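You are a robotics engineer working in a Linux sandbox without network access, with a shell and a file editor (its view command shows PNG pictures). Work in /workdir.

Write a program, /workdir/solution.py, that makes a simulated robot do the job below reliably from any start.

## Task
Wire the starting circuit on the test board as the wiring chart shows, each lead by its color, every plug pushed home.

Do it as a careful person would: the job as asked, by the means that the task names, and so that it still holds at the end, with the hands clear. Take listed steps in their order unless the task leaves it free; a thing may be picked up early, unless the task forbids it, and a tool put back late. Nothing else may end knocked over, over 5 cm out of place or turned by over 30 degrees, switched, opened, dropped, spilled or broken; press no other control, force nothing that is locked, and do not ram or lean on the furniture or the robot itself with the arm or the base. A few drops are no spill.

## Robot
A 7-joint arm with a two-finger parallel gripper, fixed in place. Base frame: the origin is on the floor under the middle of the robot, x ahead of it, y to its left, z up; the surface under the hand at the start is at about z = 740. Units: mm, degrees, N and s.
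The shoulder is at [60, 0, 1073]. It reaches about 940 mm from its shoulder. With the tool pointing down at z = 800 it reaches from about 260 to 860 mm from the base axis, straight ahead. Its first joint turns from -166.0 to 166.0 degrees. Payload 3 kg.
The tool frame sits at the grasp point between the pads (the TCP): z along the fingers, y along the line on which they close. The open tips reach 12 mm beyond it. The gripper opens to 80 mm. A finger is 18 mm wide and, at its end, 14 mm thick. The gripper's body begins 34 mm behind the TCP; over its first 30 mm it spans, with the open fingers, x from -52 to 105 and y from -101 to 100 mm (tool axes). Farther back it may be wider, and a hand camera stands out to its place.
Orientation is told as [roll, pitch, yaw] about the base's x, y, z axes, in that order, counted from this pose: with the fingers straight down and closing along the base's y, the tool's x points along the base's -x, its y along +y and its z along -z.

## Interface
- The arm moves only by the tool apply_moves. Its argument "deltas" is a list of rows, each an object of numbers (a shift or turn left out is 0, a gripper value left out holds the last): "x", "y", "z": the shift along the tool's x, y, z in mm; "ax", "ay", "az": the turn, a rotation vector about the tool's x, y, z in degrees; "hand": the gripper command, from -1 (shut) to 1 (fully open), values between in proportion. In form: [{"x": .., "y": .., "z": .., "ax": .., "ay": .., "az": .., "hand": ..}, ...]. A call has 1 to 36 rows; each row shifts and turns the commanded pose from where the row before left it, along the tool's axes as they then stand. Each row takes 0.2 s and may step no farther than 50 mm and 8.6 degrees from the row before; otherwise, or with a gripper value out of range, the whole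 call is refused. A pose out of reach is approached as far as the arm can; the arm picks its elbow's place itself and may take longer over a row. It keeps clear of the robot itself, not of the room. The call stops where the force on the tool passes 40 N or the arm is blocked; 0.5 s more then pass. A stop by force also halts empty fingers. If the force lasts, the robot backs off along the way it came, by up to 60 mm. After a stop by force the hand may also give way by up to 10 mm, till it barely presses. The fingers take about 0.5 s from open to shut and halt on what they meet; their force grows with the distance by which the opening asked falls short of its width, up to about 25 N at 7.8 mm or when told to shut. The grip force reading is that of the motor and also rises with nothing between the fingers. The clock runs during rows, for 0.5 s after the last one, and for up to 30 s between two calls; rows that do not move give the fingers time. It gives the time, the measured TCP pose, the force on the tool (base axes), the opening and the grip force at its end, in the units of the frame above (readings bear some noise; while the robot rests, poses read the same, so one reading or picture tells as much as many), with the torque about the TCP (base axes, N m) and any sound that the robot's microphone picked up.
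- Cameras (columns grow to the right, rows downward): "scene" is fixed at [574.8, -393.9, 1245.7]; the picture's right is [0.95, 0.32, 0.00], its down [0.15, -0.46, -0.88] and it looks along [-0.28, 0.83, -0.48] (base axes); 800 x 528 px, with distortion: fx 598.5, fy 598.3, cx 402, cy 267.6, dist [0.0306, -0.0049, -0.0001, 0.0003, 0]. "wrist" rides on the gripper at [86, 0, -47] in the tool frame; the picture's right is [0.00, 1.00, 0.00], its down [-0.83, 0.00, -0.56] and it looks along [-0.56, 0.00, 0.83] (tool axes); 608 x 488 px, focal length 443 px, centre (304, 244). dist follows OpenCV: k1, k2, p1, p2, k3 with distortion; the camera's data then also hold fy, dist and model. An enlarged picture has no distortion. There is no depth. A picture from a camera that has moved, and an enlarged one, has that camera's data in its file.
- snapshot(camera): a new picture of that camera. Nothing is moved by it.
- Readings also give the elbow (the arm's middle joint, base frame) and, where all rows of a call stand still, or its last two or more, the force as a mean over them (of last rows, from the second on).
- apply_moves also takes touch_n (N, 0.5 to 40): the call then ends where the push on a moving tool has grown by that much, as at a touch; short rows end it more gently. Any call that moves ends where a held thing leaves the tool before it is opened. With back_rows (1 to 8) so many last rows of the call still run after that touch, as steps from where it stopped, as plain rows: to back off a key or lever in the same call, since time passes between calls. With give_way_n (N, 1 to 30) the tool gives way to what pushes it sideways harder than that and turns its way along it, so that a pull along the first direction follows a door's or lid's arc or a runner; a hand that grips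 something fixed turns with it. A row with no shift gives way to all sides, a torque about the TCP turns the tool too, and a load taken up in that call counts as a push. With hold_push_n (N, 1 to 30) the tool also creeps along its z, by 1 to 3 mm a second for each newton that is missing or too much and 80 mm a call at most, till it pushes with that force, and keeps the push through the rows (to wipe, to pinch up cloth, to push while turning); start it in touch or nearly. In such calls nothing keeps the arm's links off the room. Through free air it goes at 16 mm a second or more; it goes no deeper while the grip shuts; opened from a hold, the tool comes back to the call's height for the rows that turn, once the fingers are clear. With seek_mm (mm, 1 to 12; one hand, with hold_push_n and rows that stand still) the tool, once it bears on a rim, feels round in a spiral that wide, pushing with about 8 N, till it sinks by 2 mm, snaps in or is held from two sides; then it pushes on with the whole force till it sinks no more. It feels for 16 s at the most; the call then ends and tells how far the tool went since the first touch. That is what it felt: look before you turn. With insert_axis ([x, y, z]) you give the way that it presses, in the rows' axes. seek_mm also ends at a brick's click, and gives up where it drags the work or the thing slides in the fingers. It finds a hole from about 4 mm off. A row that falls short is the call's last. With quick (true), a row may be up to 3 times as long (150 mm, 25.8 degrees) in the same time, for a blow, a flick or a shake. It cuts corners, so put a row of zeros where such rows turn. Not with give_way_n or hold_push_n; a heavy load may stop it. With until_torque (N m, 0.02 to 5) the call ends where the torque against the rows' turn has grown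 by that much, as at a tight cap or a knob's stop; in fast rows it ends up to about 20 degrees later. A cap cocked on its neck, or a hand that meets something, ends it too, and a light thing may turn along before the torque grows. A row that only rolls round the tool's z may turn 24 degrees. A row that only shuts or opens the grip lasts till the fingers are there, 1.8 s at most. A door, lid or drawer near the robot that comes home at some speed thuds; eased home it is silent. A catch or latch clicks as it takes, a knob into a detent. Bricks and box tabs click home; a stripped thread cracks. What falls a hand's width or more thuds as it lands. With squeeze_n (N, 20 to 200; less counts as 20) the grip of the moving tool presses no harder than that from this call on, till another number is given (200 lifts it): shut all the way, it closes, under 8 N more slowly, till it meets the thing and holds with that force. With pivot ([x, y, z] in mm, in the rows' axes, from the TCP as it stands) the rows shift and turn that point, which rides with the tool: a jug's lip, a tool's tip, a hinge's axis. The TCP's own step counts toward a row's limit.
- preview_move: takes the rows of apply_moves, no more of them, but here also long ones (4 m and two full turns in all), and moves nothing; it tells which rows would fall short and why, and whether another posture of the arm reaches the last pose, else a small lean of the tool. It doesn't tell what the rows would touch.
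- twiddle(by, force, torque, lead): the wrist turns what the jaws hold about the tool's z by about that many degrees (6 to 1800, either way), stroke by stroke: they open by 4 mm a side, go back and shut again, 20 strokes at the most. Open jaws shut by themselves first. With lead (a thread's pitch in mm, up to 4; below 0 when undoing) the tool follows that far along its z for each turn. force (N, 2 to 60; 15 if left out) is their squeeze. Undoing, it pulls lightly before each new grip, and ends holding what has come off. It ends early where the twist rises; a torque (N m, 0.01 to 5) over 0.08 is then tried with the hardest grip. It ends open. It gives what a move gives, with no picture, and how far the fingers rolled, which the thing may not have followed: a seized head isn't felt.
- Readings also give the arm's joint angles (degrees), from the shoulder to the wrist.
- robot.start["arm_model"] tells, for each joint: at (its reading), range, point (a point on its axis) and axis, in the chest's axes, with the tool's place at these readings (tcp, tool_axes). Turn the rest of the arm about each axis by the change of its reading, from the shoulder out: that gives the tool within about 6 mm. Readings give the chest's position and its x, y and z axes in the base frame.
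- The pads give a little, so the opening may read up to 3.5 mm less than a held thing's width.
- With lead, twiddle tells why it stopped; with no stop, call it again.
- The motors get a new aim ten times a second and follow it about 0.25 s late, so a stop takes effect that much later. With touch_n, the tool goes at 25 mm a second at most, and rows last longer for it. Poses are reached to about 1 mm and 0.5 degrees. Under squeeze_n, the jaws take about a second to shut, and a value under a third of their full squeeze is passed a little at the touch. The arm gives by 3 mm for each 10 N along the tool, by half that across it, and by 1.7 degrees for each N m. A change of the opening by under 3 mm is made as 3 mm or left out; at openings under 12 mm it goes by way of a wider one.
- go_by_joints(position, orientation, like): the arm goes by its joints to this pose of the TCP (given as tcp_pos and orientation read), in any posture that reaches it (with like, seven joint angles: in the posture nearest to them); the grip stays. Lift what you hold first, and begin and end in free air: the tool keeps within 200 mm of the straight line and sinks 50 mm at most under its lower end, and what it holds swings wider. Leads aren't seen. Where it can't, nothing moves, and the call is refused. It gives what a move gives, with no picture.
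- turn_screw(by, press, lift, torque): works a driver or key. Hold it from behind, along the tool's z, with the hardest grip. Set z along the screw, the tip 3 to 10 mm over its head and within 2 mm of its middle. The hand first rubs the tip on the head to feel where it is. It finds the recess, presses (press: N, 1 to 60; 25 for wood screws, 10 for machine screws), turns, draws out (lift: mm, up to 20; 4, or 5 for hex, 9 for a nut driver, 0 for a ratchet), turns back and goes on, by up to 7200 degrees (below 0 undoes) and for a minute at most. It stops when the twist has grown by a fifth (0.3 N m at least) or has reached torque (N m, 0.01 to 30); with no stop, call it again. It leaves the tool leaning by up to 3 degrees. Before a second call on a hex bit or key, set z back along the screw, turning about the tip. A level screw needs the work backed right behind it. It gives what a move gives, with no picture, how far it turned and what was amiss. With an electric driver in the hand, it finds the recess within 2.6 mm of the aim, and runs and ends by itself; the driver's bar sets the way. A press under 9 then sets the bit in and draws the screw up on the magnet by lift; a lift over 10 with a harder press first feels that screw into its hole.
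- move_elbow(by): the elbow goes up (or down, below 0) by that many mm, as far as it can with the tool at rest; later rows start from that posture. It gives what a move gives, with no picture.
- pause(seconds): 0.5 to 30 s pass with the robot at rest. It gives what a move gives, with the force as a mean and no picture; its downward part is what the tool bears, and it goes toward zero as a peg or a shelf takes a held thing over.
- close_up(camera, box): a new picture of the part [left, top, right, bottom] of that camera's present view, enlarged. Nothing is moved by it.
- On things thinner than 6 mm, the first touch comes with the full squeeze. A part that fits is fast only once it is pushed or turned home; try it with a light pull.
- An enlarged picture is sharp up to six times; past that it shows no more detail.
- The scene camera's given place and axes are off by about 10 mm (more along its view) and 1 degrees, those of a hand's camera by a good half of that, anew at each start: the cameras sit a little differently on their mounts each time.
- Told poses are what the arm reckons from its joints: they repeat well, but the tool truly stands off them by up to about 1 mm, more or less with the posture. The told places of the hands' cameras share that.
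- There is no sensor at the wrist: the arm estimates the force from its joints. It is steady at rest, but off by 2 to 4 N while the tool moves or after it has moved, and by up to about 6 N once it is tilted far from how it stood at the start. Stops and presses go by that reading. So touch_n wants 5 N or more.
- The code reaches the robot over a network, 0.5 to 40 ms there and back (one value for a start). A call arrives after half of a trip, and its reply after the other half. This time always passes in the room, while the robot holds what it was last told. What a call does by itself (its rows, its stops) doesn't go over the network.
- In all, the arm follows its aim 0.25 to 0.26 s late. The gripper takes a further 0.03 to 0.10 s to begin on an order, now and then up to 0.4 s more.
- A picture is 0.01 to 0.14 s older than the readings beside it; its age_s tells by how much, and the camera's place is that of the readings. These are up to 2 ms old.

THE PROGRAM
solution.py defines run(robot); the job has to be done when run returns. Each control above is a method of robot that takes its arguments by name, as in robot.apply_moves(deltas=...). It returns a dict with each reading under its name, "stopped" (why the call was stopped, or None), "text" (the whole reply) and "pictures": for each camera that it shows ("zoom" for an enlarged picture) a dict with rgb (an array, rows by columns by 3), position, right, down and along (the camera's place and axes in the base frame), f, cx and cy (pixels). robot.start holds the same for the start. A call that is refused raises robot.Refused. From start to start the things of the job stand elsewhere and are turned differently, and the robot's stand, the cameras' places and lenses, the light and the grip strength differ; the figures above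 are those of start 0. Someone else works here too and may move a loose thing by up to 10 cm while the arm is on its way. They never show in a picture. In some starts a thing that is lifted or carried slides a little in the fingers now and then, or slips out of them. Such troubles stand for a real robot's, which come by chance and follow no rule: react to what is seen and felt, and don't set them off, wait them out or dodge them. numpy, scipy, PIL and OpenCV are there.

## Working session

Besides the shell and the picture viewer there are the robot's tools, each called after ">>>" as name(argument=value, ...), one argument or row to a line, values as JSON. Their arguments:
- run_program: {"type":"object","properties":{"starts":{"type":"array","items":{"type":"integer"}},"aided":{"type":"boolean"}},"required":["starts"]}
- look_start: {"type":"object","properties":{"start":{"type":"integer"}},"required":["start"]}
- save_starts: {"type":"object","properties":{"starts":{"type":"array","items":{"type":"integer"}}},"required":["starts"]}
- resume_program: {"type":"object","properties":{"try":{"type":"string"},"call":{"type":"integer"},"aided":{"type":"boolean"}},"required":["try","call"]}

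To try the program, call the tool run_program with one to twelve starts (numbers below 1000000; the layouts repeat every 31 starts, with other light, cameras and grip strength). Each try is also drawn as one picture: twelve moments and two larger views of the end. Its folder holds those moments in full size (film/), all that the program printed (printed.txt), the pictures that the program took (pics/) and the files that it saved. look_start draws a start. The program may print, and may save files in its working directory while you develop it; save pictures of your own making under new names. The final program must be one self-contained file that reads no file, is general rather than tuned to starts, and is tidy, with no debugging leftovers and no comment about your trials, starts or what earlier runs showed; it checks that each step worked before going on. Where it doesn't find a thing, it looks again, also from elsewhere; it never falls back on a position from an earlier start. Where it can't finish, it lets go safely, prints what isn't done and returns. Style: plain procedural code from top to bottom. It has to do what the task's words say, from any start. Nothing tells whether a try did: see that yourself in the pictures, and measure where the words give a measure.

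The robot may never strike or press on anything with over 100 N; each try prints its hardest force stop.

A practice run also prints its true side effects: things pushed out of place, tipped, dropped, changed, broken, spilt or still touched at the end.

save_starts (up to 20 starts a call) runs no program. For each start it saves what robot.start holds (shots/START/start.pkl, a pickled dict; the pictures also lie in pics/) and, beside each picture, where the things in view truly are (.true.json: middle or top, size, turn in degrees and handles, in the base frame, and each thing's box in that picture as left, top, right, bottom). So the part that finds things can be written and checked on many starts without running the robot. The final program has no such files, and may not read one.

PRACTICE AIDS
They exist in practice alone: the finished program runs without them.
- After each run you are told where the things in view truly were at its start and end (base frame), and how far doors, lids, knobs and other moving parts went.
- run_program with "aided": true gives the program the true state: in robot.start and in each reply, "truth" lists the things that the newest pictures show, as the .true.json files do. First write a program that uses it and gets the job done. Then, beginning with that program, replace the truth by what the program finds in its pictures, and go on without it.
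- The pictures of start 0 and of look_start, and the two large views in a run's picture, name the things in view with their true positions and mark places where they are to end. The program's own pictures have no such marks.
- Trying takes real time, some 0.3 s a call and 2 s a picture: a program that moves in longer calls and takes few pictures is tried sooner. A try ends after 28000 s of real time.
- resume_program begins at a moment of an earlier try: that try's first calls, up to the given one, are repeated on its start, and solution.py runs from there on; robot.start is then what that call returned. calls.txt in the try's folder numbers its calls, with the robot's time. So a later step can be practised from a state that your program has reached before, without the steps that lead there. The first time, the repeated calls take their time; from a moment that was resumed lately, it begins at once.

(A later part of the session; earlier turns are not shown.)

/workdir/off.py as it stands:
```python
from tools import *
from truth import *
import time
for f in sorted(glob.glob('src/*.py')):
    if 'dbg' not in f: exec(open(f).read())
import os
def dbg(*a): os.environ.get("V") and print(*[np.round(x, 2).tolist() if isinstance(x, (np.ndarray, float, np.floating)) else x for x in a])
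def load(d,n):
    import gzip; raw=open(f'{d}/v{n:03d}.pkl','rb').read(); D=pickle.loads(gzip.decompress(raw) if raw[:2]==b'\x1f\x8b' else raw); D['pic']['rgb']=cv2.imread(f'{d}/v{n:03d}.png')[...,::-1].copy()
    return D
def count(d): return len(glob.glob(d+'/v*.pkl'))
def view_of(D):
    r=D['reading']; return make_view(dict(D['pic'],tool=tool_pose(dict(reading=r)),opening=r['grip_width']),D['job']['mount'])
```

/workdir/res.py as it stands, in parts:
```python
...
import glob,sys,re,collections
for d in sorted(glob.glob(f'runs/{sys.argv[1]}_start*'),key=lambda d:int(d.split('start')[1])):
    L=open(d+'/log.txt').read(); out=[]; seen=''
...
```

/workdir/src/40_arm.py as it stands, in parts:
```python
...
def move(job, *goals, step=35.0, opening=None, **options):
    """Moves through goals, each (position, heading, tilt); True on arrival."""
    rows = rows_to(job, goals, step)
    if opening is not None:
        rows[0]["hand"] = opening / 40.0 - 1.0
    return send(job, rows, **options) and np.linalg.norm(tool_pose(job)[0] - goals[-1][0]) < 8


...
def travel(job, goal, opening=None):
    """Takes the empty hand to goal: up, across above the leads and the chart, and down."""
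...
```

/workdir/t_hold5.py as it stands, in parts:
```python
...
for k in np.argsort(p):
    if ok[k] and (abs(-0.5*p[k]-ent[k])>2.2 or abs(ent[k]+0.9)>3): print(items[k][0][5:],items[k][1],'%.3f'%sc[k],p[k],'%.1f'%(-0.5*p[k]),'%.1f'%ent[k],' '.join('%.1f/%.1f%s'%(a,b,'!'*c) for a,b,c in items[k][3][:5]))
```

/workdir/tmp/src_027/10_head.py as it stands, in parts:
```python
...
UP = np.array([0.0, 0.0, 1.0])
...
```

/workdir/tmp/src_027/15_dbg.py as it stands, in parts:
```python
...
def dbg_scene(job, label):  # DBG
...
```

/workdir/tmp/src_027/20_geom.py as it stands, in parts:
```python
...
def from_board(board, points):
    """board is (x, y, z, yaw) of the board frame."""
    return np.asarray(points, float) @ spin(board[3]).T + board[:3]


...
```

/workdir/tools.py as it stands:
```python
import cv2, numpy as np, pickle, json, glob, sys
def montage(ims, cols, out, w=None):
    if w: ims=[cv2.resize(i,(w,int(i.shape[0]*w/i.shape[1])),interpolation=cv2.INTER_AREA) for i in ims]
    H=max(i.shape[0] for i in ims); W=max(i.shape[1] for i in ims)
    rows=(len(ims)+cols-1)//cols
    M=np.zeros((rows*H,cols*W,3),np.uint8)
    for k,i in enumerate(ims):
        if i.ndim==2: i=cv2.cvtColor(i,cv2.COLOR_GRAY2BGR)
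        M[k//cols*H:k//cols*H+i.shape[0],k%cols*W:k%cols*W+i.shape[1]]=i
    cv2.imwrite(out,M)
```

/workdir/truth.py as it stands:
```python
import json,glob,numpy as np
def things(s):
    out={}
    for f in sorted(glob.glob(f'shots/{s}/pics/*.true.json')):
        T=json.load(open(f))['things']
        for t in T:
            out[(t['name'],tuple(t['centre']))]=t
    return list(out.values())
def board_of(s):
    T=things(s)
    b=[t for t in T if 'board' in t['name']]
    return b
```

```bash
cd /workdir; rm -rf tmp/src_031; cp -r src tmp/src_031; python3 res.py 031 | cut -c1-330; python3 - <<'E'
from off import *
ims=[]
for s in (22,26,28,29,30,50):
    d=f'runs/031_start{s}'; L=open(d+'/log.txt').read().split('\n')
    i=next(k for k,l in enumerate(L) if l.startswith('chart')); n=int([l for l in L[:i] if l.startswith('   pic')][-1].split()[1]); print(s,n,L[i])
    ims.append(cv2.imread(d+'/v%03d.png'%n))
montage(ims,3,'tmp/m1.png',w=608)
E
```

```text
 22  WA W!+1 W!+1 G!+1 G!+0 YA Y!+0 Ys Y!+0 R!+1 R..!+0 B!+1 B!+1 C OK
 23  WA W!+1 W!+1[F][hook] G.!+2 Gs G!+1 YA Y? Y!+0 Ys? Ys[F] Y!+1 R!+0 R!+0 BA Bjr+noA B!+1 Bs B!+0 C OK
 26  W!+0 W!+1 G!+0 Gjr+no G!+1[F][hook][F][F][hook][F][F][hook][F][hook] YA Y!+1 Y!+0 R!+0 R!+0 BA B!+1 Bs B!+1 C(BRAKE IN 2.0)(KEY S 2.4)(BRAKE OUT 1.4) C(BRAKE OUT 0.3) C(BRAKE OUT 0.7) C OK
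 27  W!+1 W!+2 G...!+0 G!+1 Y!+1 Ys Y!+0 RA R!+1 R!+0 BcA B!+1 Bs Bs Bjr+5 C OK
 28  WA W!+0 W!+1 GA G!+1 G!+0[F][hook][F][F][hook][F][hook][F][hook][pop] C(BRAKE IN None)(KEY S None)(COIL None) C W0cccc G0NU[pop]! Gs G[F]m G[snag]..! YA Y! Y! R! R.! BA B.jrA BjrA B! B! WA W! W! C OK
 29  WA W!+0 W!+1 GA G.jr+noA Gjr+5 G!+0 YA Y!+1 Y.!+1 R!+0 R!+0 BA B!+2 B....jr+no B!+0 C OK
 30  W!+1 W!+1 G!+0 G!+1 Y!+0 Y!+0 R!+1 R!+0 BA B!+0 B!+0 C OK
 50  W!+0 W..jr+5 GA G.!+1 G....!+0 YA Y!+0 Y!+0 R!+1 R!+1 BA B!+1 Bjr+no B!+1 C OK
22 9 chart 0.8199999928474426 [628.05, 547.22, 740.23, -36.94]
26 9 chart 0.8500000238418579 [620.84, 435.48, 739.94, -53.0]
28 8 chart 0.7200000286102295 [566.4, 628.57, 740.61, -34.96]
29 8 chart 0.8299999833106995 [919.65, -43.71, 740.82, -82.0]
30 9 chart 0.8600000143051147 [535.25, -527.23, 739.92, -127.05]
50 9 chart 0.7300000190734863 [522.69, 574.64, 740.39, -42.8]
```

View /workdir/tmp/m1.png

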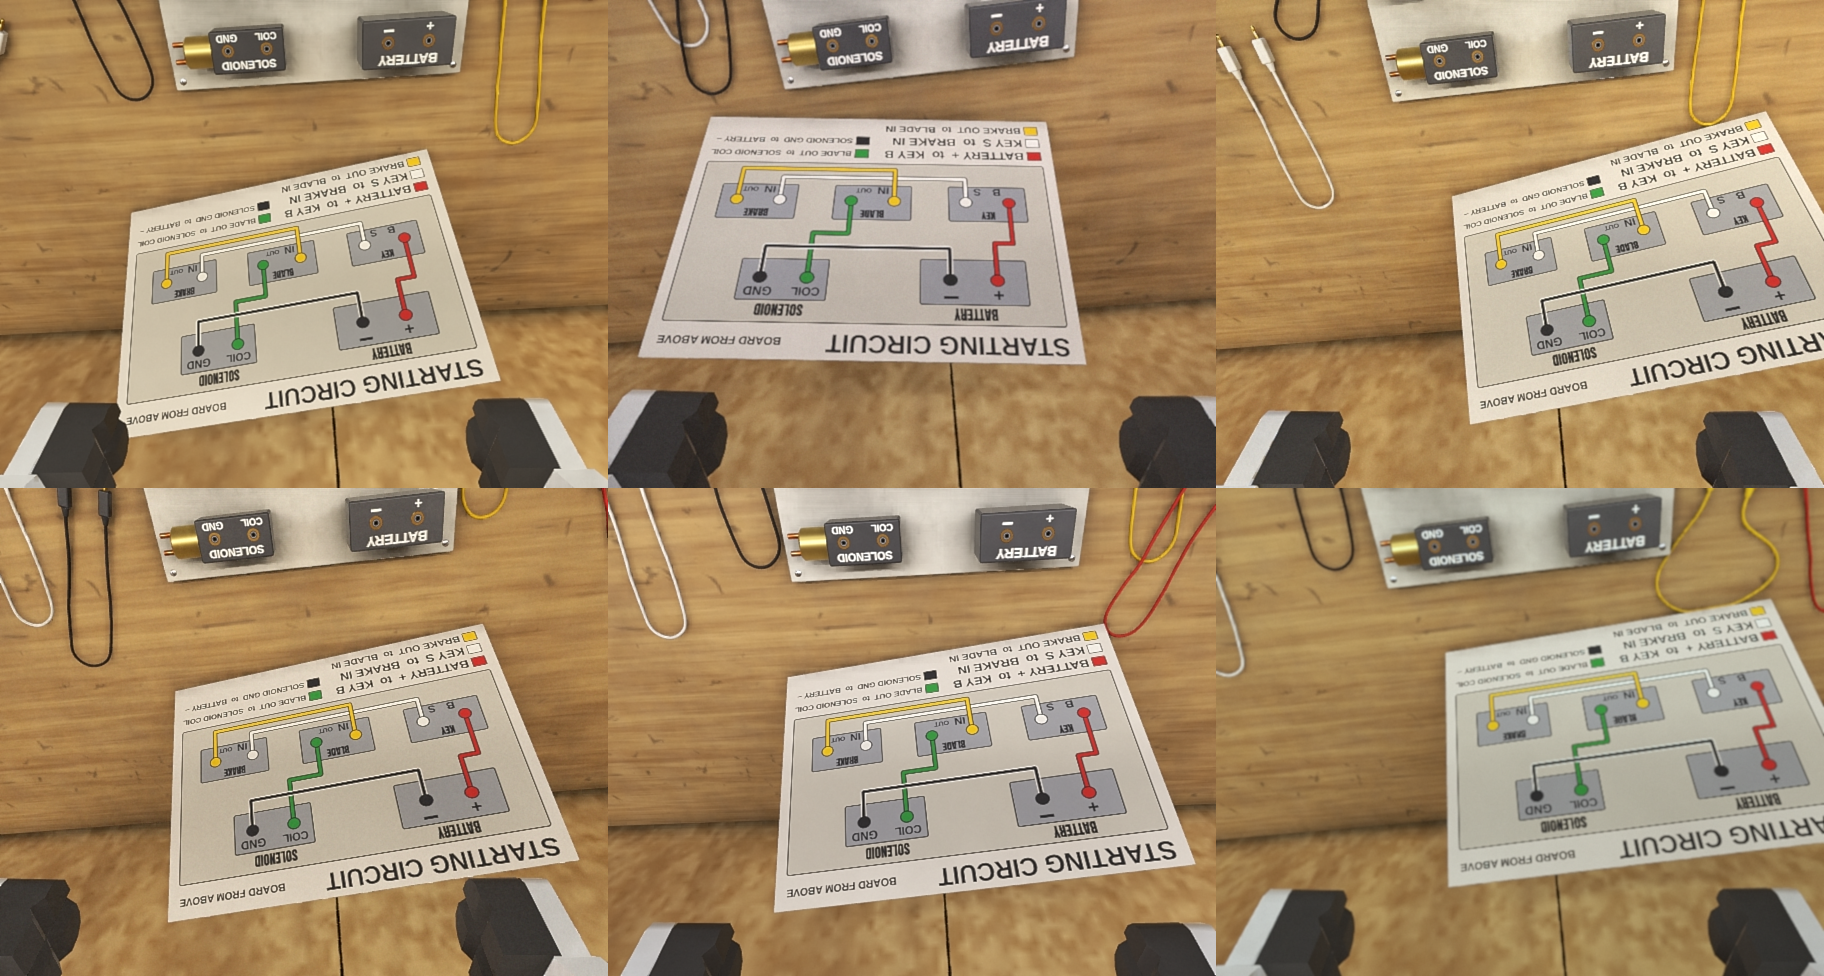

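```bash
cd /workdir && cat sc.py | head -12; for s in 26 28; do grep -n -E '^plan|   scene|^hooked' runs/031_start$s/log.txt | sed -n 1,26p | tr '\n' ';' | cut -c1-900; echo; done; grep -n -A22 -m1 '^hooked' runs/031_start26/log.txt | grep -v scene | cut -c1-170
```

```text
from tools import *
d=[d for d in sorted(glob.glob(f"runs/*_start{sys.argv[1]}")) if glob.glob(d+"/s*.jpg")][-1]
fs=sorted(glob.glob(d+'/s*.jpg'))
if len(sys.argv)>4: fs=[fs[i-1] for i in eval(sys.argv[4]) if i<=len(fs)]
montage([cv2.imread(f) for f in fs],int(sys.argv[2]),'tmp/m1.png',w=int(sys.argv[3]))
98:plan BRAKE IN -70.0 5.0;107:   scene 1 hover BRAKE IN;151:plan KEY S 135.0 12.28;161:   scene 2 hover KEY S;187:   scene 3 done;215:plan SOLENOID COIL 25.0 -25.0;228:   scene 4 hover SOLENOID COIL;269:plan BLADE OUT 100.0 12.89;278:   scene 5 hover BLADE OUT;336:plan BLADE OUT 100.0 10.89;345:   scene 6 hover BLADE OUT;363:hooked 80 0;364:   scene 7 hooked;366:   scene 8 tipped;368:hooked 60 50;369:   scene 9 hooked;371:   scene 10 tipped;373:hooked 60 -50;374:   scene 11 hooked;376:   scene 12 tipped;378:hooked 20 0;379:   scene 13 hooked;381:   scene 14 tipped;383:   scene 15 done;442:plan BRAKE OUT -70.0 10.0;455:   scene 16 hover BRAKE OUT;

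131:plan BRAKE IN -70.0 20.0;143:   scene 1 hover BRAKE IN;190:plan KEY S 135.0 11.04;200:   scene 2 hover KEY S;219:   scene 3 done;282:plan SOLENOID COIL 80.0 -15.0;293:   scene 4 hover SOLENOID COIL;340:plan BLADE OUT 100.0 12.89;349:   scene 5 hover BLADE OUT;368:hooked 80 0;369:   scene 6 hooked;371:   scene 7 tipped;373:hooked 60 50;374:   scene 8 hooked;376:   scene 9 tipped;378:hooked 60 -50;379:   scene 10 hooked;381:   scene 11 tipped;383:hooked 20 0;384:   scene 12 hooked;386:   scene 13 tipped;388:   scene 14 done;675:plan SOLENOID COIL 100.0 0.0;684:   scene 15 hover SOLENOID COIL;785:plan BLADE OUT 100.0 12.89;788:   scene 16 snag;

363:hooked 80 0
365-   mv t=452.5 n=16 [-0.6, 4.8, 93.7] sw 180 tilt 8 F [-6.6, -2.5, -5.5] w 23.5 [42, 13, 0, 147, -11, 12, -166]  stopped in row 11: the force on the tool passed its li
367-   mv t=453.8 n=20 [-1.6, 6.0, 95.2] sw 177 tilt 15 F [-6.9, -2.2, -6.2] w 23.5 [48, 14, -7, 150, -15, 2, -159]  stopped in row 3: the force on the tool changed by as
368-hooked 60 50
370-   mv t=459.9 n=24 [-31.7, 7.4, 111.5] sw 161 tilt 42 F [-2.9, -8.9, -15.0] w 23.0 [114, 41, -62, 158, -13, -35, -118]  stopped in row 24: the force on the tool passe
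372-   mv t=461.2 n=15 [-31.5, 6.4, 110.0] sw 161 tilt 42 F [-2.7, -6.6, -12.5] w 23.2 [114, 41, -61, 158, -11, -35, -120]  stopped in row 2: the force on the tool change
373-hooked 60 -50
375-   mv t=468.0 n=29 [56.5, 36.3, 128.7] sw 163 tilt 46 F [0.1, 1.0, -2.1] w 23.5 [102, 40, -59, 154, -4, -33, -131]  
377-   mv t=472.4 n=14 [58.4, 31.6, 200.9] sw 162 tilt 45 F [-3.5, -0.3, -6.9] w 20.8 [121, 27, -79, 157, -4, -21, -138]  stopped in row 9: the force on the tool changed 
378-hooked 20 0
380-   mv t=479.3 n=30 [16.5, -12.8, 123.8] sw 164 tilt 41 F [0.4, 0.1, -1.3] w 22.4 [103, 27, -52, 162, 6, -32, -146]  
382-   mv t=481.3 n=7 [58.0, 32.8, 275.2] sw 162 tilt 45 F [-0.3, 0.8, -1.7] w 22.4 [150, 22, -104, 156, 23, -9, -166]  
384-   mv t=482.1 n=1 [58.0, 32.8, 275.3] sw 162 tilt 45 F [0.0, 0.6, -1.3] w 22.4 [150, 23, -104, 156, 23, -9, -166]  
385-   mv t=484.7 n=0 [59.1, 32.8, 275.7] sw 162 tilt 45 F [1.5, 0.4, -1.4] w 22.4 [150, 19, -122, 147, -81, -3, -80]  
```

```bash
cd /workdir && python3 - <<'E'
from tools import *
ims=[cv2.imread('runs/031_start26/s%03d.jpg'%i) for i in (3,6,7,8,13)]+[cv2.imread('runs/031_start28/s%03d.jpg'%i) for i in (3,5,6,7)]
montage(ims,3,'tmp/m1.png',w=640)
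E
sed -n 352,362p runs/031_start26/log.txt | cut -c1-170; sed -n 360,390p runs/031_start28/log.txt | grep -v scene| cut -c1-170
```

```text
   mv t=439.7 n=3 [19.9, -36.0, 68.2] sw 199 tilt -41 F [-3.2, -2.9, 15.2] w 11.3 [43, 30, 1, 118, -8, 72, -186]  
   step -0.41 9.56 13.26
   mv t=440.6 n=2 [19.8, -35.8, 64.6] sw 199 tilt -41 F [-2.4, -3.9, 10.7] w 11.3 [43, 31, 1, 118, -8, 72, -186] snap 
   step -0.19 13.16 15.46
probe [-0.19, -0.25, 0.84] asked 15.46     snap [-2.4, -3.9, 10.7]
   mv t=441.3 n=1 [19.9, -35.8, 64.6] sw 199 tilt -41 F [-1.8, -3.6, 4.7] w 11.3 [43, 30, 1, 118, -8, 72, -186]  
   mv t=443.1 n=6 [20.0, -35.3, 63.8] sw 199 tilt -41 F [-5.4, -7.1, 24.9] w 11.3 [43, 31, 1, 118, -8, 72, -186]  
   mv t=444.2 n=3 [20.1, -35.5, 63.9] sw 199 tilt -41 F [-1.0, -1.2, 2.8] w 11.3 [42, 30, 1, 118, -8, 72, -186]  
further 0.8     snap   
   mv t=445.1 n=1 [19.5, -34.6, 63.9] sw 199 tilt -41 F [-1.1, -0.8, 2.4] w 23.5 [42, 30, 1, 118, -8, 72, -186]  
   mv t=448.8 n=21 [12.1, 2.9, 112.1] sw 198 tilt -42 F [-4.2, -3.2, 1.0] w 23.5 [42, 30, 2, 109, -8, 82, -186]  stopped in row 7: the force on the tool changed by as muc
   step 1.23 14.25 16.45
probe [1.22, 0.41, -0.25] asked 16.45      snap [-3.9, -5.0, 10.8]
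   mv t=452.0 n=1 [18.8, -34.5, 62.2] sw 198 tilt -41 F [-2.6, -3.9, 3.6] w 11.2 [35, 38, 10, 106, -13, 78, -183]  
   mv t=453.7 n=6 [18.8, -34.1, 62.1] sw 198 tilt -42 F [-5.0, -8.0, 23.0] w 11.2 [35, 38, 10, 106, -13, 79, -183]  
   mv t=454.8 n=3 [18.9, -34.3, 62.1] sw 198 tilt -41 F [-0.4, -3.6, 2.3] w 11.2 [35, 38, 10, 106, -13, 78, -183]  
further 0.1      snap   
   mv t=455.7 n=1 [18.6, -33.1, 62.3] sw 198 tilt -41 F [2.2, -2.1, 0.9] w 23.2 [35, 38, 10, 106, -13, 78, -183]  
   mv t=459.2 n=21 [12.4, 4.2, 107.9] sw 198 tilt -42 F [-1.9, -6.5, -1.8] w 23.2 [36, 38, 9, 96, -12, 87, -184]  stopped in row 7: the force on the tool changed by as mu
hooked 80 0
   mv t=462.6 n=16 [4.2, 29.3, 107.3] sw 172 tilt 30 F [-1.8, -2.9, -2.7] w 23.2 [79, 27, -40, 141, -32, -13, -131]  stopped in row 15: the force on the tool passed its l
   mv t=463.9 n=16 [2.5, 34.4, 111.5] sw 167 tilt 37 F [-5.1, -1.2, -6.1] w 23.2 [90, 34, -49, 143, -23, -23, -128]  stopped in row 3: the force on the tool changed by as
hooked 60 50
   mv t=470.1 n=27 [-41.9, 18.7, 124.2] sw 162 tilt 44 F [-2.9, -1.3, -5.0] w 23.1 [116, 51, -70, 146, -32, -32, -99]  
   mv t=471.7 n=14 [-39.8, 16.3, 130.1] sw 162 tilt 46 F [-3.0, -3.2, -6.0] w 22.9 [117, 52, -71, 147, -31, -33, -100]  stopped in row 3: the force on the tool changed by
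hooked 60 -50
   mv t=478.6 n=30 [52.1, 31.4, 121.7] sw 163 tilt 45 F [-16.6, 1.1, -6.8] w 23.2 [101, 48, -64, 144, -23, -30, -112]  
   mv t=479.9 n=14 [52.0, 30.5, 120.6] sw 163 tilt 46 F [-13.1, 0.2, 0.4] w 23.2 [102, 49, -64, 144, -22, -31, -112]  stopped in row 2: the force on the tool changed by a
hooked 20 0
   mv t=487.1 n=30 [17.8, -9.8, 124.6] sw 161 tilt 45 F [-2.6, 1.2, -1.0] w 23.2 [54, 14, -14, 138, -134, 18, -26]  
   mv t=489.0 n=7 [57.8, 33.2, 274.8] sw 162 tilt 45 F [-3.3, 0.4, -4.4] w 23.2 [52, -2, -19, 138, -87, 13, -81] pop, pop, pop 
   mv t=489.7 n=1 [58.1, 34.3, 274.3] sw 162 tilt 45 F [-3.2, 1.0, -1.3] w 23.2 [52, -1, -19, 137, -88, 12, -79]  
   mv t=490.5 n=0 [58.1, 34.2, 274.2] sw 162 tilt 45 F [-3.4, 1.1, -1.3] w 23.2 [52, -1, -19, 137, -88, 12, -80]  
```

View /workdir/tmp/m1.png

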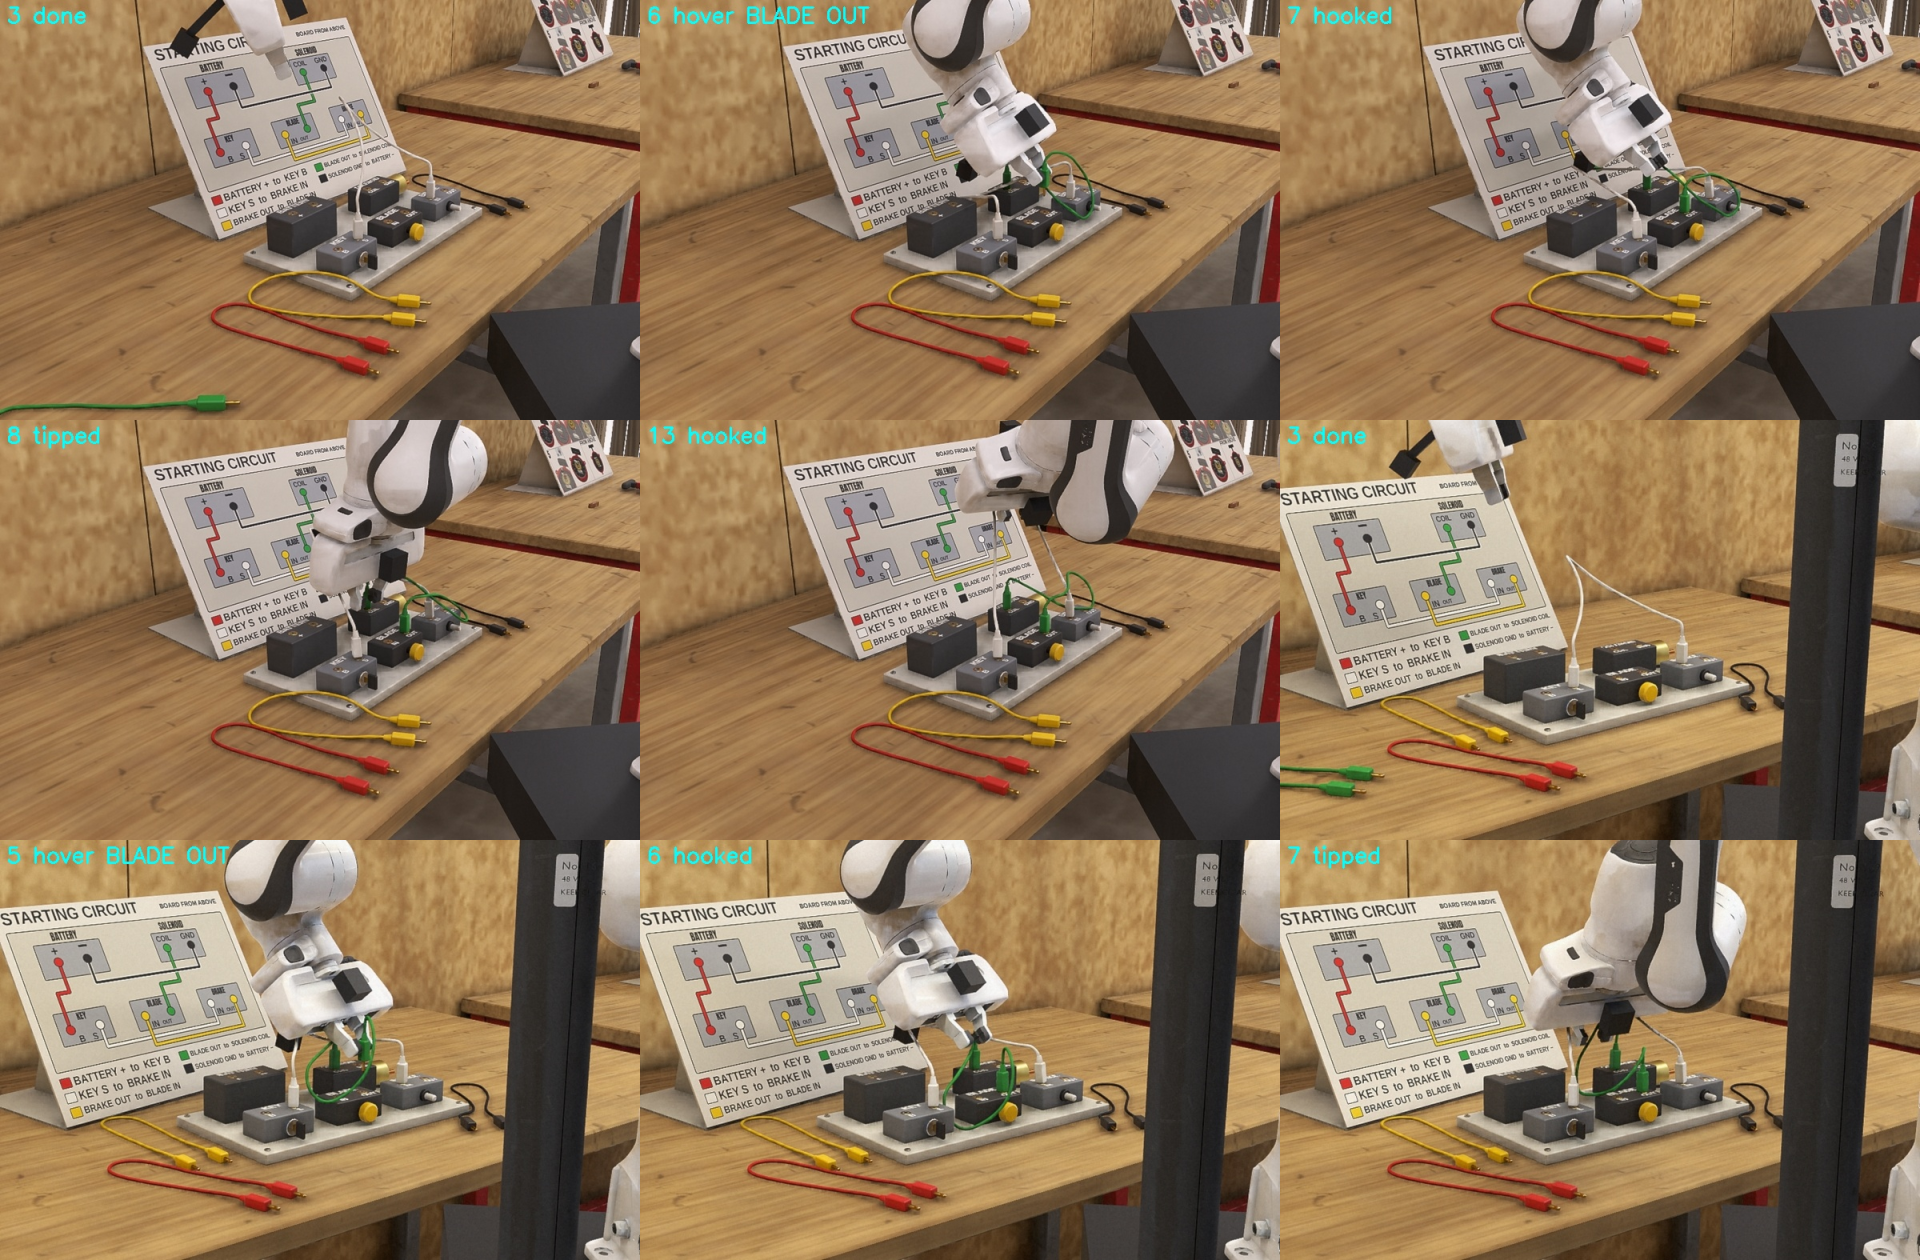

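```bash
cd /workdir && for s in 26 28 23; do grep -B2 -A8 -m1 'scene . done' runs/031_start$s/log.txt | grep -E 'mv|pic' | cut -c1-120 | sed -n '1,2p;$p'; t=$(grep -B1 -m1 'scene . done' runs/031_start$s/log.txt | grep -oP 't=\K[0-9.]+'); grep " $t s" runs/031_start$s/calls.txt; grep -A12 -m1 'scene . done' runs/031_start$s/log.txt | grep -m1 pic; done
cat > tmp/exp.txt <<'E'
def shot(l): dbg_scene(job,l)
shot("before")
H=job["board"][3]+90
pts=[from_board(job["board"],p) for p in ((0,70,215),(0,-45,200),(0,-120,165),(0,-170,130),(0,-170,280))]
travel(job,(pts[0]+50*UP,H,0),opening=60); move(job,(pts[0],H,0)); shot("start")
for p in pts[1:]:
    ok=move(job,(p,H,0),step=15); shot("ok %s F %s"%(ok,job["reading"]["force"]))
robot.pause(seconds=4); shot("after")
E
```

```text
   mv t=211.7 n=1 [-96.8, -38.4, 63.5] sw 220 tilt -41 F [-0.1, 0.8, 1.5] w 23.5 [28, 35, 35, 120, -37, 76, -181]  
   mv t=222.0 n=21 [-153.6, 19.6, 274.9] sw 214 tilt -21 F [-0.3, -0.3, 0.2] w 23.5 [19, 10, 47, 115, -16, 78, -196]  
   pic 23
148 222.0 s apply_moves
149 222.0 s close_up
   pic 23
   mv t=258.1 n=1 [-98.3, -38.2, 63.6] sw 221 tilt -41 F [0.2, -2.3, 0.3] w 23.2 [30, 42, 34, 108, -38, 82, -183]  
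   mv t=268.4 n=21 [-156.8, 19.9, 275.6] sw 214 tilt -20 F [0.3, -1.6, -0.1] w 23.2 [21, 21, 46, 104, -22, 82, -193]  
   pic 25
177 268.4 s apply_moves
178 268.4 s close_up
   pic 25
   mv t=254.0 n=14 [-31.6, 25.8, 274.8] sw 143 tilt 45 F [-1.0, -0.6, -1.6] w 23.4 [23, -4, 21, 139, -73, 30, -75]  
   mv t=254.7 n=1 [-31.4, 25.7, 274.7] sw 143 tilt 45 F [-0.6, -1.2, 0.0] w 23.4 [23, -4, 21, 139, -73, 29, -74]  
   pic 25
170 254.0 s apply_moves
171 254.0 s close_up
   pic 25
```

```bash
cd /workdir && python3 mkres.py runs/031_start26 23 "$(cat tmp/exp.txt)"
```

```text
(no output)
```

>>> resume_program(
  try="031_start26",
  call=148,
)

```text
start 26: the program ran to its end; ended at 244 s after 21 calls; force stops 0; side effects: none; picture: runs/032_start26/film.png
truly, at the start (base frame, mm): red jumper lead middle [166.0, 466.0, 743.0]; red bullet plug middle [70.0, 382.0, 746.0], turned -39.0 degrees; red bullet plug middle [105.0, 355.0, 746.0], turned -39.0 degrees; white jumper lead middle [563.0, 84.0, 743.0]; white bullet plug middle [475.0, -9.0, 746.0], turned -33.0 degrees; white bullet plug middle [512.0, -33.0, 746.0], turned -34.0 degrees; yellow jumper lead middle [227.0, 419.0, 748.0]; yellow bullet plug middle [156.0, 314.0, 746.0], turned -21.0 degrees; yellow bullet plug middle [197.0, 299.0, 746.0], turned -21.0 degrees; green jumper lead middle [26.0, 654.0, 743.0]; green bullet plug middle [-12.0, 532.0, 746.0], turned -7.0 degrees; green bullet plug middle [32.0, 527.0, 746.0], turned -7.0 degrees; black jumper lead middle [578.0, 149.0, 744.0]; black bullet plug middle [459.0, 102.0, 746.0], turned -59.0 degrees; black bullet plug middle [482.0, 65.0, 746.0], turned -59.0 degrees; wiring chart middle [625.0, 432.0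, 873.0], turned -52.0 degrees
truly, at the end (base frame, mm): red jumper lead middle [166.0, 466.0, 743.0]; red bullet plug middle [70.0, 382.0, 746.0], turned -39.0 degrees; red bullet plug middle [105.0, 355.0, 746.0], turned -39.0 degrees; white jumper lead middle [404.0, 318.0, 887.0]; white bullet plug middle [308.0, 351.0, 791.0], turned 0.0 degrees; white bullet plug middle [436.0, 223.0, 791.0], turned -25.0 degrees; yellow jumper lead middle [227.0, 419.0, 748.0]; yellow bullet plug middle [156.0, 314.0, 746.0], turned -21.0 degrees; yellow bullet plug middle [197.0, 299.0, 746.0], turned -21.0 degrees; green jumper lead middle [26.0, 654.0, 743.0]; green bullet plug middle [-12.0, 532.0, 746.0], turned -7.0 degrees; green bullet plug middle [32.0, 527.0, 746.0], turned -7.0 degrees; black jumper lead middle [578.0, 148.0, 743.0]; black bullet plug middle [459.0, 102.0, 746.0], turned -58.0 degrees; black bullet plug middle [482.0, 65.0, 746.0], turned -60.0 degrees
```

```bash
cd /workdir && python3 mkres.py runs/031_start28 25 "$(cat tmp/exp.txt)"
```

```text
(no output)
```

>>> resume_program(
  try="031_start28",
  call=177,
)

```text
start 28: the program ran to its end; ended at 287 s after 18 calls; force stops 0; side effects: none; picture: runs/033_start28/film.png
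truly, at the start (base frame, mm): red jumper lead middle [197.0, 497.0, 743.0]; red bullet plug middle [125.0, 395.0, 746.0], turned -31.0 degrees; red bullet plug middle [163.0, 373.0, 746.0], turned -31.0 degrees; white jumper lead middle [762.0, 227.0, 743.0]; white bullet plug middle [665.0, 145.0, 746.0], turned -40.0 degrees; white bullet plug middle [699.0, 117.0, 746.0], turned -40.0 degrees; yellow jumper lead middle [335.0, 564.0, 743.0]; yellow bullet plug middle [230.0, 492.0, 746.0], turned -45.0 degrees; yellow bullet plug middle [261.0, 460.0, 746.0], turned -45.0 degrees; green jumper lead middle [122.0, 707.0, 743.0]; green bullet plug middle [83.0, 585.0, 746.0], turned -8.0 degrees; green bullet plug middle [127.0, 579.0, 746.0], turned -8.0 degrees; black jumper lead middle [550.0, 159.0, 743.0]; black bullet plug middle [422.0, 172.0, 746.0], turned -73.0 degrees; black bullet plug middle [435.0, 130.0, 746.0], turned -73.0 degrees
truly, at the end (base frame, mm): red jumper lead middle [197.0, 497.0, 743.0]; red bullet plug middle [125.0, 395.0, 746.0], turned -31.0 degrees; red bullet plug middle [163.0, 373.0, 746.0], turned -31.0 degrees; white jumper lead middle [448.0, 361.0, 875.0]; white bullet plug middle [343.0, 387.0, 791.0], turned -1.0 degrees; white bullet plug middle [472.0, 258.0, 791.0], turned -26.0 degrees; yellow jumper lead middle [335.0, 564.0, 743.0]; yellow bullet plug middle [230.0, 492.0, 746.0], turned -45.0 degrees; yellow bullet plug middle [261.0, 460.0, 746.0], turned -45.0 degrees; green jumper lead middle [122.0, 707.0, 743.0]; green bullet plug middle [83.0, 585.0, 746.0], turned -8.0 degrees; green bullet plug middle [127.0, 579.0, 746.0], turned -8.0 degrees; black jumper lead middle [550.0, 159.0, 743.0]; black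 bullet plug middle [422.0, 172.0, 746.0], turned -73.0 degrees; black bullet plug middle [435.0, 130.0, 746.0], turned -73.0 degrees
```

```bash
cd /workdir && cat src/*.py > solution.py; python3 - <<'E'
from tools import *
ims=[cv2.imread(d+'/s%03d.jpg'%i) for d in sorted(glob.glob('runs/03[23]_*')) for i in (1,2,3,4,5,7)]
montage(ims,4,'tmp/m1.png',w=480)
E
```

```text
(no output)
```

View /workdir/tmp/m1.png

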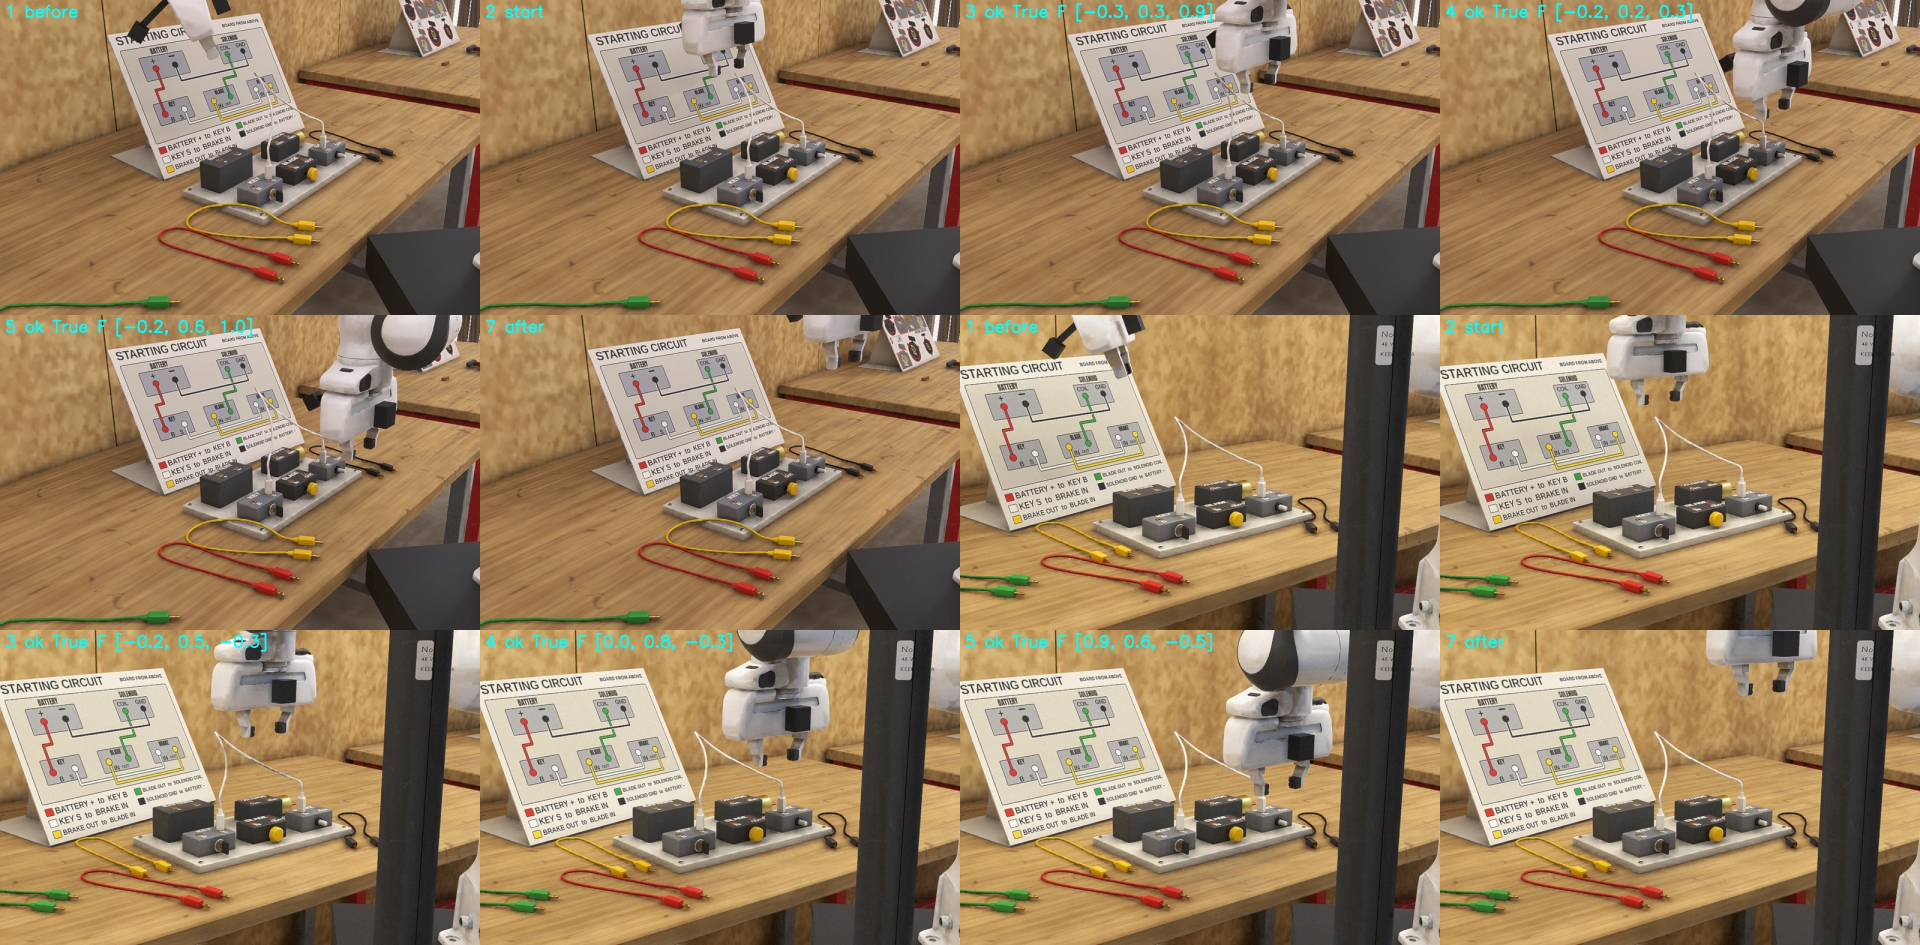

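```bash
cd /workdir && sed -i 's/((0,70,215),(0,-45,200),(0,-120,165),(0,-170,130),(0,-170,280))/((0,115,160),(0,-45,170),(0,-120,150),(0,-180,120),(0,-180,280))/; s/opening=60/opening=20/; s/pts\[0\]+50\*UP/pts[0]+100*UP/' tmp/exp.txt; python3 mkres.py runs/031_start26 23 "$(cat tmp/exp.txt)"
```

```text
(no output)
```

>>> resume_program(
  try="031_start26",
  call=148,
)

```text
start 26: the program ran to its end; ended at 245 s after 21 calls; force stops 1, the hardest at 50 N; side effects: sc white lead is still touched; picture: runs/034_start26/film.png
truly, at the start (base frame, mm): red jumper lead middle [166.0, 466.0, 743.0]; red bullet plug middle [70.0, 382.0, 746.0], turned -39.0 degrees; red bullet plug middle [105.0, 355.0, 746.0], turned -39.0 degrees; white jumper lead middle [563.0, 84.0, 743.0]; white bullet plug middle [475.0, -9.0, 746.0], turned -33.0 degrees; white bullet plug middle [512.0, -33.0, 746.0], turned -34.0 degrees; yellow jumper lead middle [227.0, 419.0, 748.0]; yellow bullet plug middle [156.0, 314.0, 746.0], turned -21.0 degrees; yellow bullet plug middle [197.0, 299.0, 746.0], turned -21.0 degrees; green jumper lead middle [26.0, 654.0, 743.0]; green bullet plug middle [-12.0, 532.0, 746.0], turned -7.0 degrees; green bullet plug middle [32.0, 527.0, 746.0], turned -7.0 degrees; black jumper lead middle [578.0, 149.0, 744.0]; black bullet plug middle [459.0, 102.0, 746.0], turned -59.0 degrees; black bullet plug middle [482.0, 65.0, 746.0], turned -59.0 degrees; wiring chart middle [625.0, 432.0, 873.0], turned -52.0 degrees
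truly, at the end (base frame, mm): red jumper lead middle [166.0, 466.0, 743.0]; red bullet plug middle [70.0, 382.0, 746.0], turned -39.0 degrees; red bullet plug middle [105.0, 355.0, 746.0], turned -39.0 degrees; white jumper lead middle [321.0, 231.0, 876.0]; white bullet plug middle [307.0, 349.0, 792.0], turned -1.0 degrees; white bullet plug middle [435.0, 222.0, 792.0], turned -25.0 degrees; yellow jumper lead middle [227.0, 419.0, 748.0]; yellow bullet plug middle [156.0, 314.0, 746.0], turned -21.0 degrees; yellow bullet plug middle [197.0, 299.0, 746.0], turned -21.0 degrees; green jumper lead middle [26.0, 654.0, 743.0]; green bullet plug middle [-12.0, 532.0, 746.0], turned -7.0 degrees; green bullet plug middle [32.0, 527.0, 746.0], turned -7.0 degrees; black jumper lead middle [578.0, 148.0, 743.0]; black bullet plug middle [459.0, 102.0, 746.0], turned -58.0 degrees; black bullet plug middle [482.0, 65.0, 746.0], turned -60.0 degrees; wiring chart middle [625.0, 432.0, 873.0], turned -52.0 degrees
```

```bash
cd /workdir && python3 mkres.py runs/031_start28 25 "$(cat tmp/exp.txt)"
```

```text
(no output)
```

>>> resume_program(
  try="031_start28",
  call=177,
)

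```text
start 28: the program ran to its end; ended at 288 s after 18 calls; force stops 1, the hardest at 54 N; side effects: sc white lead is still touched; picture: runs/035_start28/film.png
truly, at the start (base frame, mm): red jumper lead middle [197.0, 497.0, 743.0]; red bullet plug middle [125.0, 395.0, 746.0], turned -31.0 degrees; red bullet plug middle [163.0, 373.0, 746.0], turned -31.0 degrees; white jumper lead middle [762.0, 227.0, 743.0]; white bullet plug middle [665.0, 145.0, 746.0], turned -40.0 degrees; white bullet plug middle [699.0, 117.0, 746.0], turned -40.0 degrees; yellow jumper lead middle [335.0, 564.0, 743.0]; yellow bullet plug middle [230.0, 492.0, 746.0], turned -45.0 degrees; yellow bullet plug middle [261.0, 460.0, 746.0], turned -45.0 degrees; green jumper lead middle [122.0, 707.0, 743.0]; green bullet plug middle [83.0, 585.0, 746.0], turned -8.0 degrees; green bullet plug middle [127.0, 579.0, 746.0], turned -8.0 degrees; black jumper lead middle [550.0, 159.0, 743.0]; black bullet plug middle [422.0, 172.0, 746.0], turned -73.0 degrees; black bullet plug middle [435.0, 130.0, 746.0], turned -73.0 degrees
truly, at the end (base frame, mm): red jumper lead middle [197.0, 497.0, 743.0]; red bullet plug middle [125.0, 395.0, 746.0], turned -31.0 degrees; red bullet plug middle [163.0, 373.0, 746.0], turned -31.0 degrees; white jumper lead middle [364.0, 269.0, 884.0]; white bullet plug middle [343.0, 384.0, 792.0], turned -2.0 degrees; white bullet plug middle [471.0, 258.0, 792.0], turned -23.0 degrees; yellow jumper lead middle [335.0, 564.0, 743.0]; yellow bullet plug middle [230.0, 492.0, 746.0], turned -45.0 degrees; yellow bullet plug middle [261.0, 460.0, 746.0], turned -45.0 degrees; green jumper lead middle [122.0, 707.0,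 743.0]; green bullet plug middle [83.0, 585.0, 746.0], turned -8.0 degrees; green bullet plug middle [127.0, 579.0, 746.0], turned -8.0 degrees; black jumper lead middle [550.0, 159.0, 743.0]; black bullet plug middle [422.0, 172.0, 746.0], turned -73.0 degrees; black bullet plug middle [435.0, 130.0, 746.0], turned -73.0 degrees
```

```bash
cd /workdir && cat src/*.py > solution.py; python3 - <<'E'
from tools import *
ims=[cv2.imread(d+'/s%03d.jpg'%i) for d in sorted(glob.glob('runs/03[45]_*')) for i in (2,3,5,7)]
montage(ims,4,'tmp/m1.png',w=480)
E
```

```text
(no output)
```

View /workdir/tmp/m1.png

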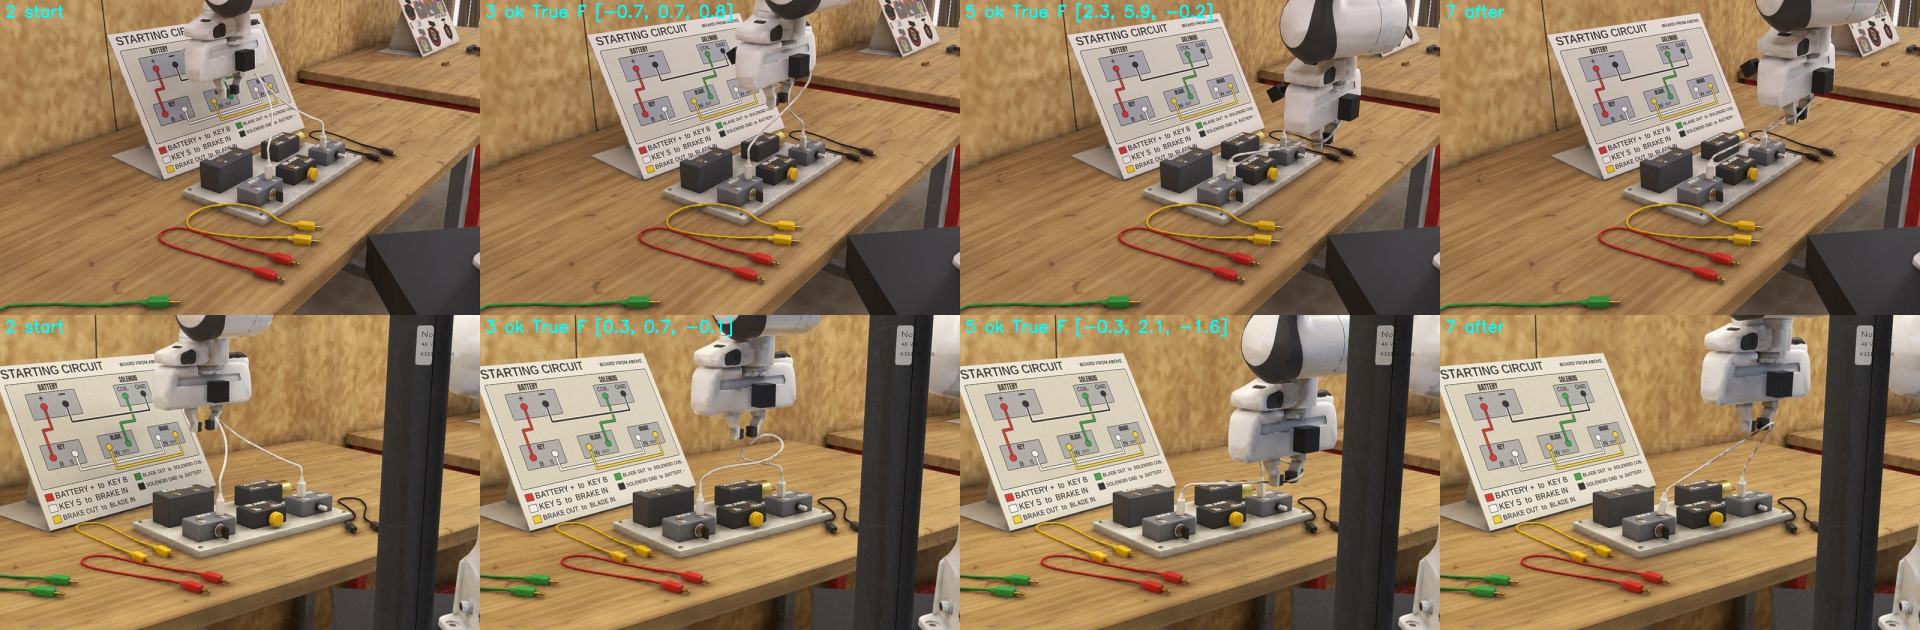

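```bash
cd /workdir; cat > jams.py <<'E'
# jams.py RUN : hover pictures before each jam
from tools import *
import re
ims=[]
for d in sorted(glob.glob(f'runs/{sys.argv[1]}_start*')):
    pic=0;steps=[];jam=False
    for l in open(d+'/log.txt'):
        if l.startswith('   pic'): pic=int(l.split()[1]);steps=[]
        if l.startswith('plan'): plan=l.strip()[5:].replace('SOLENOID ','')
        if l.startswith('hold'): hold=l.split('low')[0].split(' ',2)[2]
        if l.startswith('   scene') and 'hover' in l: sc=int(l.split()[1])
        if l.startswith('   step'): steps.append('%.1f/%.1f'%tuple(map(float,l.split()[1:3])))
        if l.startswith('regrip'): jam=l.strip()
        if l.startswith('further') and jam:
            print(d[5:],plan,hold,' '.join(steps[-4:]),jam,l.strip()); jam=False
            if 'snap' in l: continue
            a=cv2.imread(d+'/s%03d.jpg'%sc); b=cv2.imread(d+'/v%03d.png'%pic); h,w=a.shape[:2]; a=a[h//8:h*7//8,w//8:w*7//8]
            im=np.hstack([cv2.resize(a,(560,360)),cv2.resize(b,(360,360))]); cv2.putText(im,d[5:]+' '+plan,(8,350),0,.7,(0,255,255),2); ims.append(im)
montage(ims[:12],2,'tmp/m1.png',w=920)
E
python3 jams.py 031
```

```text
031_start23 GND 35.0 -25.0 [20.5, -0.1, -9.5, 2.0]  -0.4/10.3 0.3/10.5 -0.2/10.4 0.1/10.5 regrip 11.5 further 0.3
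031_start26 BLADE OUT 100.0 12.89 [20.7, 0.2, -9.5, 2.0]  0.4/12.2 1.2/12.5 0.8/12.5 0.9/12.6 regrip 11.6 further 0.6
031_start27 BATTERY - 35.0 15.34 [18.7, -0.3, -9.5, 6.0]  -1.6/7.7 0.3/9.9 0.1/10.5 0.3/11.3 regrip 11.2 further 4.8              snap
031_start28 GND 100.0 -5.0 [19.74, -0.3, -9.5, 0.0]  -1.1/7.8 -0.2/8.1 -0.8/7.8 -0.5/8.0 regrip 11.2 further 1.4
031_start28 GND 100.0 -5.0 [19.9, -0.3, -9.5, 0.0]  1.2/11.1 2.3/11.6 1.7/11.4 2.0/11.6 regrip 11.2 further 0.2
031_start29 COIL 80.0 -25.0 [19.6, -0.6, -9.5, 0.0]  0.3/10.0 1.0/10.3 -1.2/10.3 -0.2/10.8 regrip 15.7 further 0.5
031_start29 COIL 65.0 -35.0 [19.22, -0.8, -9.5, 0.0]  0.5/10.1 1.5/10.6 1.0/10.3 1.3/10.4 regrip 11.2 further 5.0               snap
031_start29 BATTERY - 105.0 15.35 [18.3, -0.8, -9.5, 0.0]  1.2/8.8 3.5/10.3 2.0/10.0 2.4/10.3 regrip 11.2 further 0.9
031_start50 KEY S 135.0 12.28 [18.78, 1.4, -9.5, 6.0]  0.8/7.4 3.0/9.6 2.5/9.5 2.8/9.9 regrip 11.5 further 5.4              snap
031_start50 BATTERY - 65.0 15.32 [18.58, 0.5, -9.5, 6.0]  0.6/8.0 2.1/10.0 1.6/10.0 1.9/10.1 regrip 11.2 further 1.6
```

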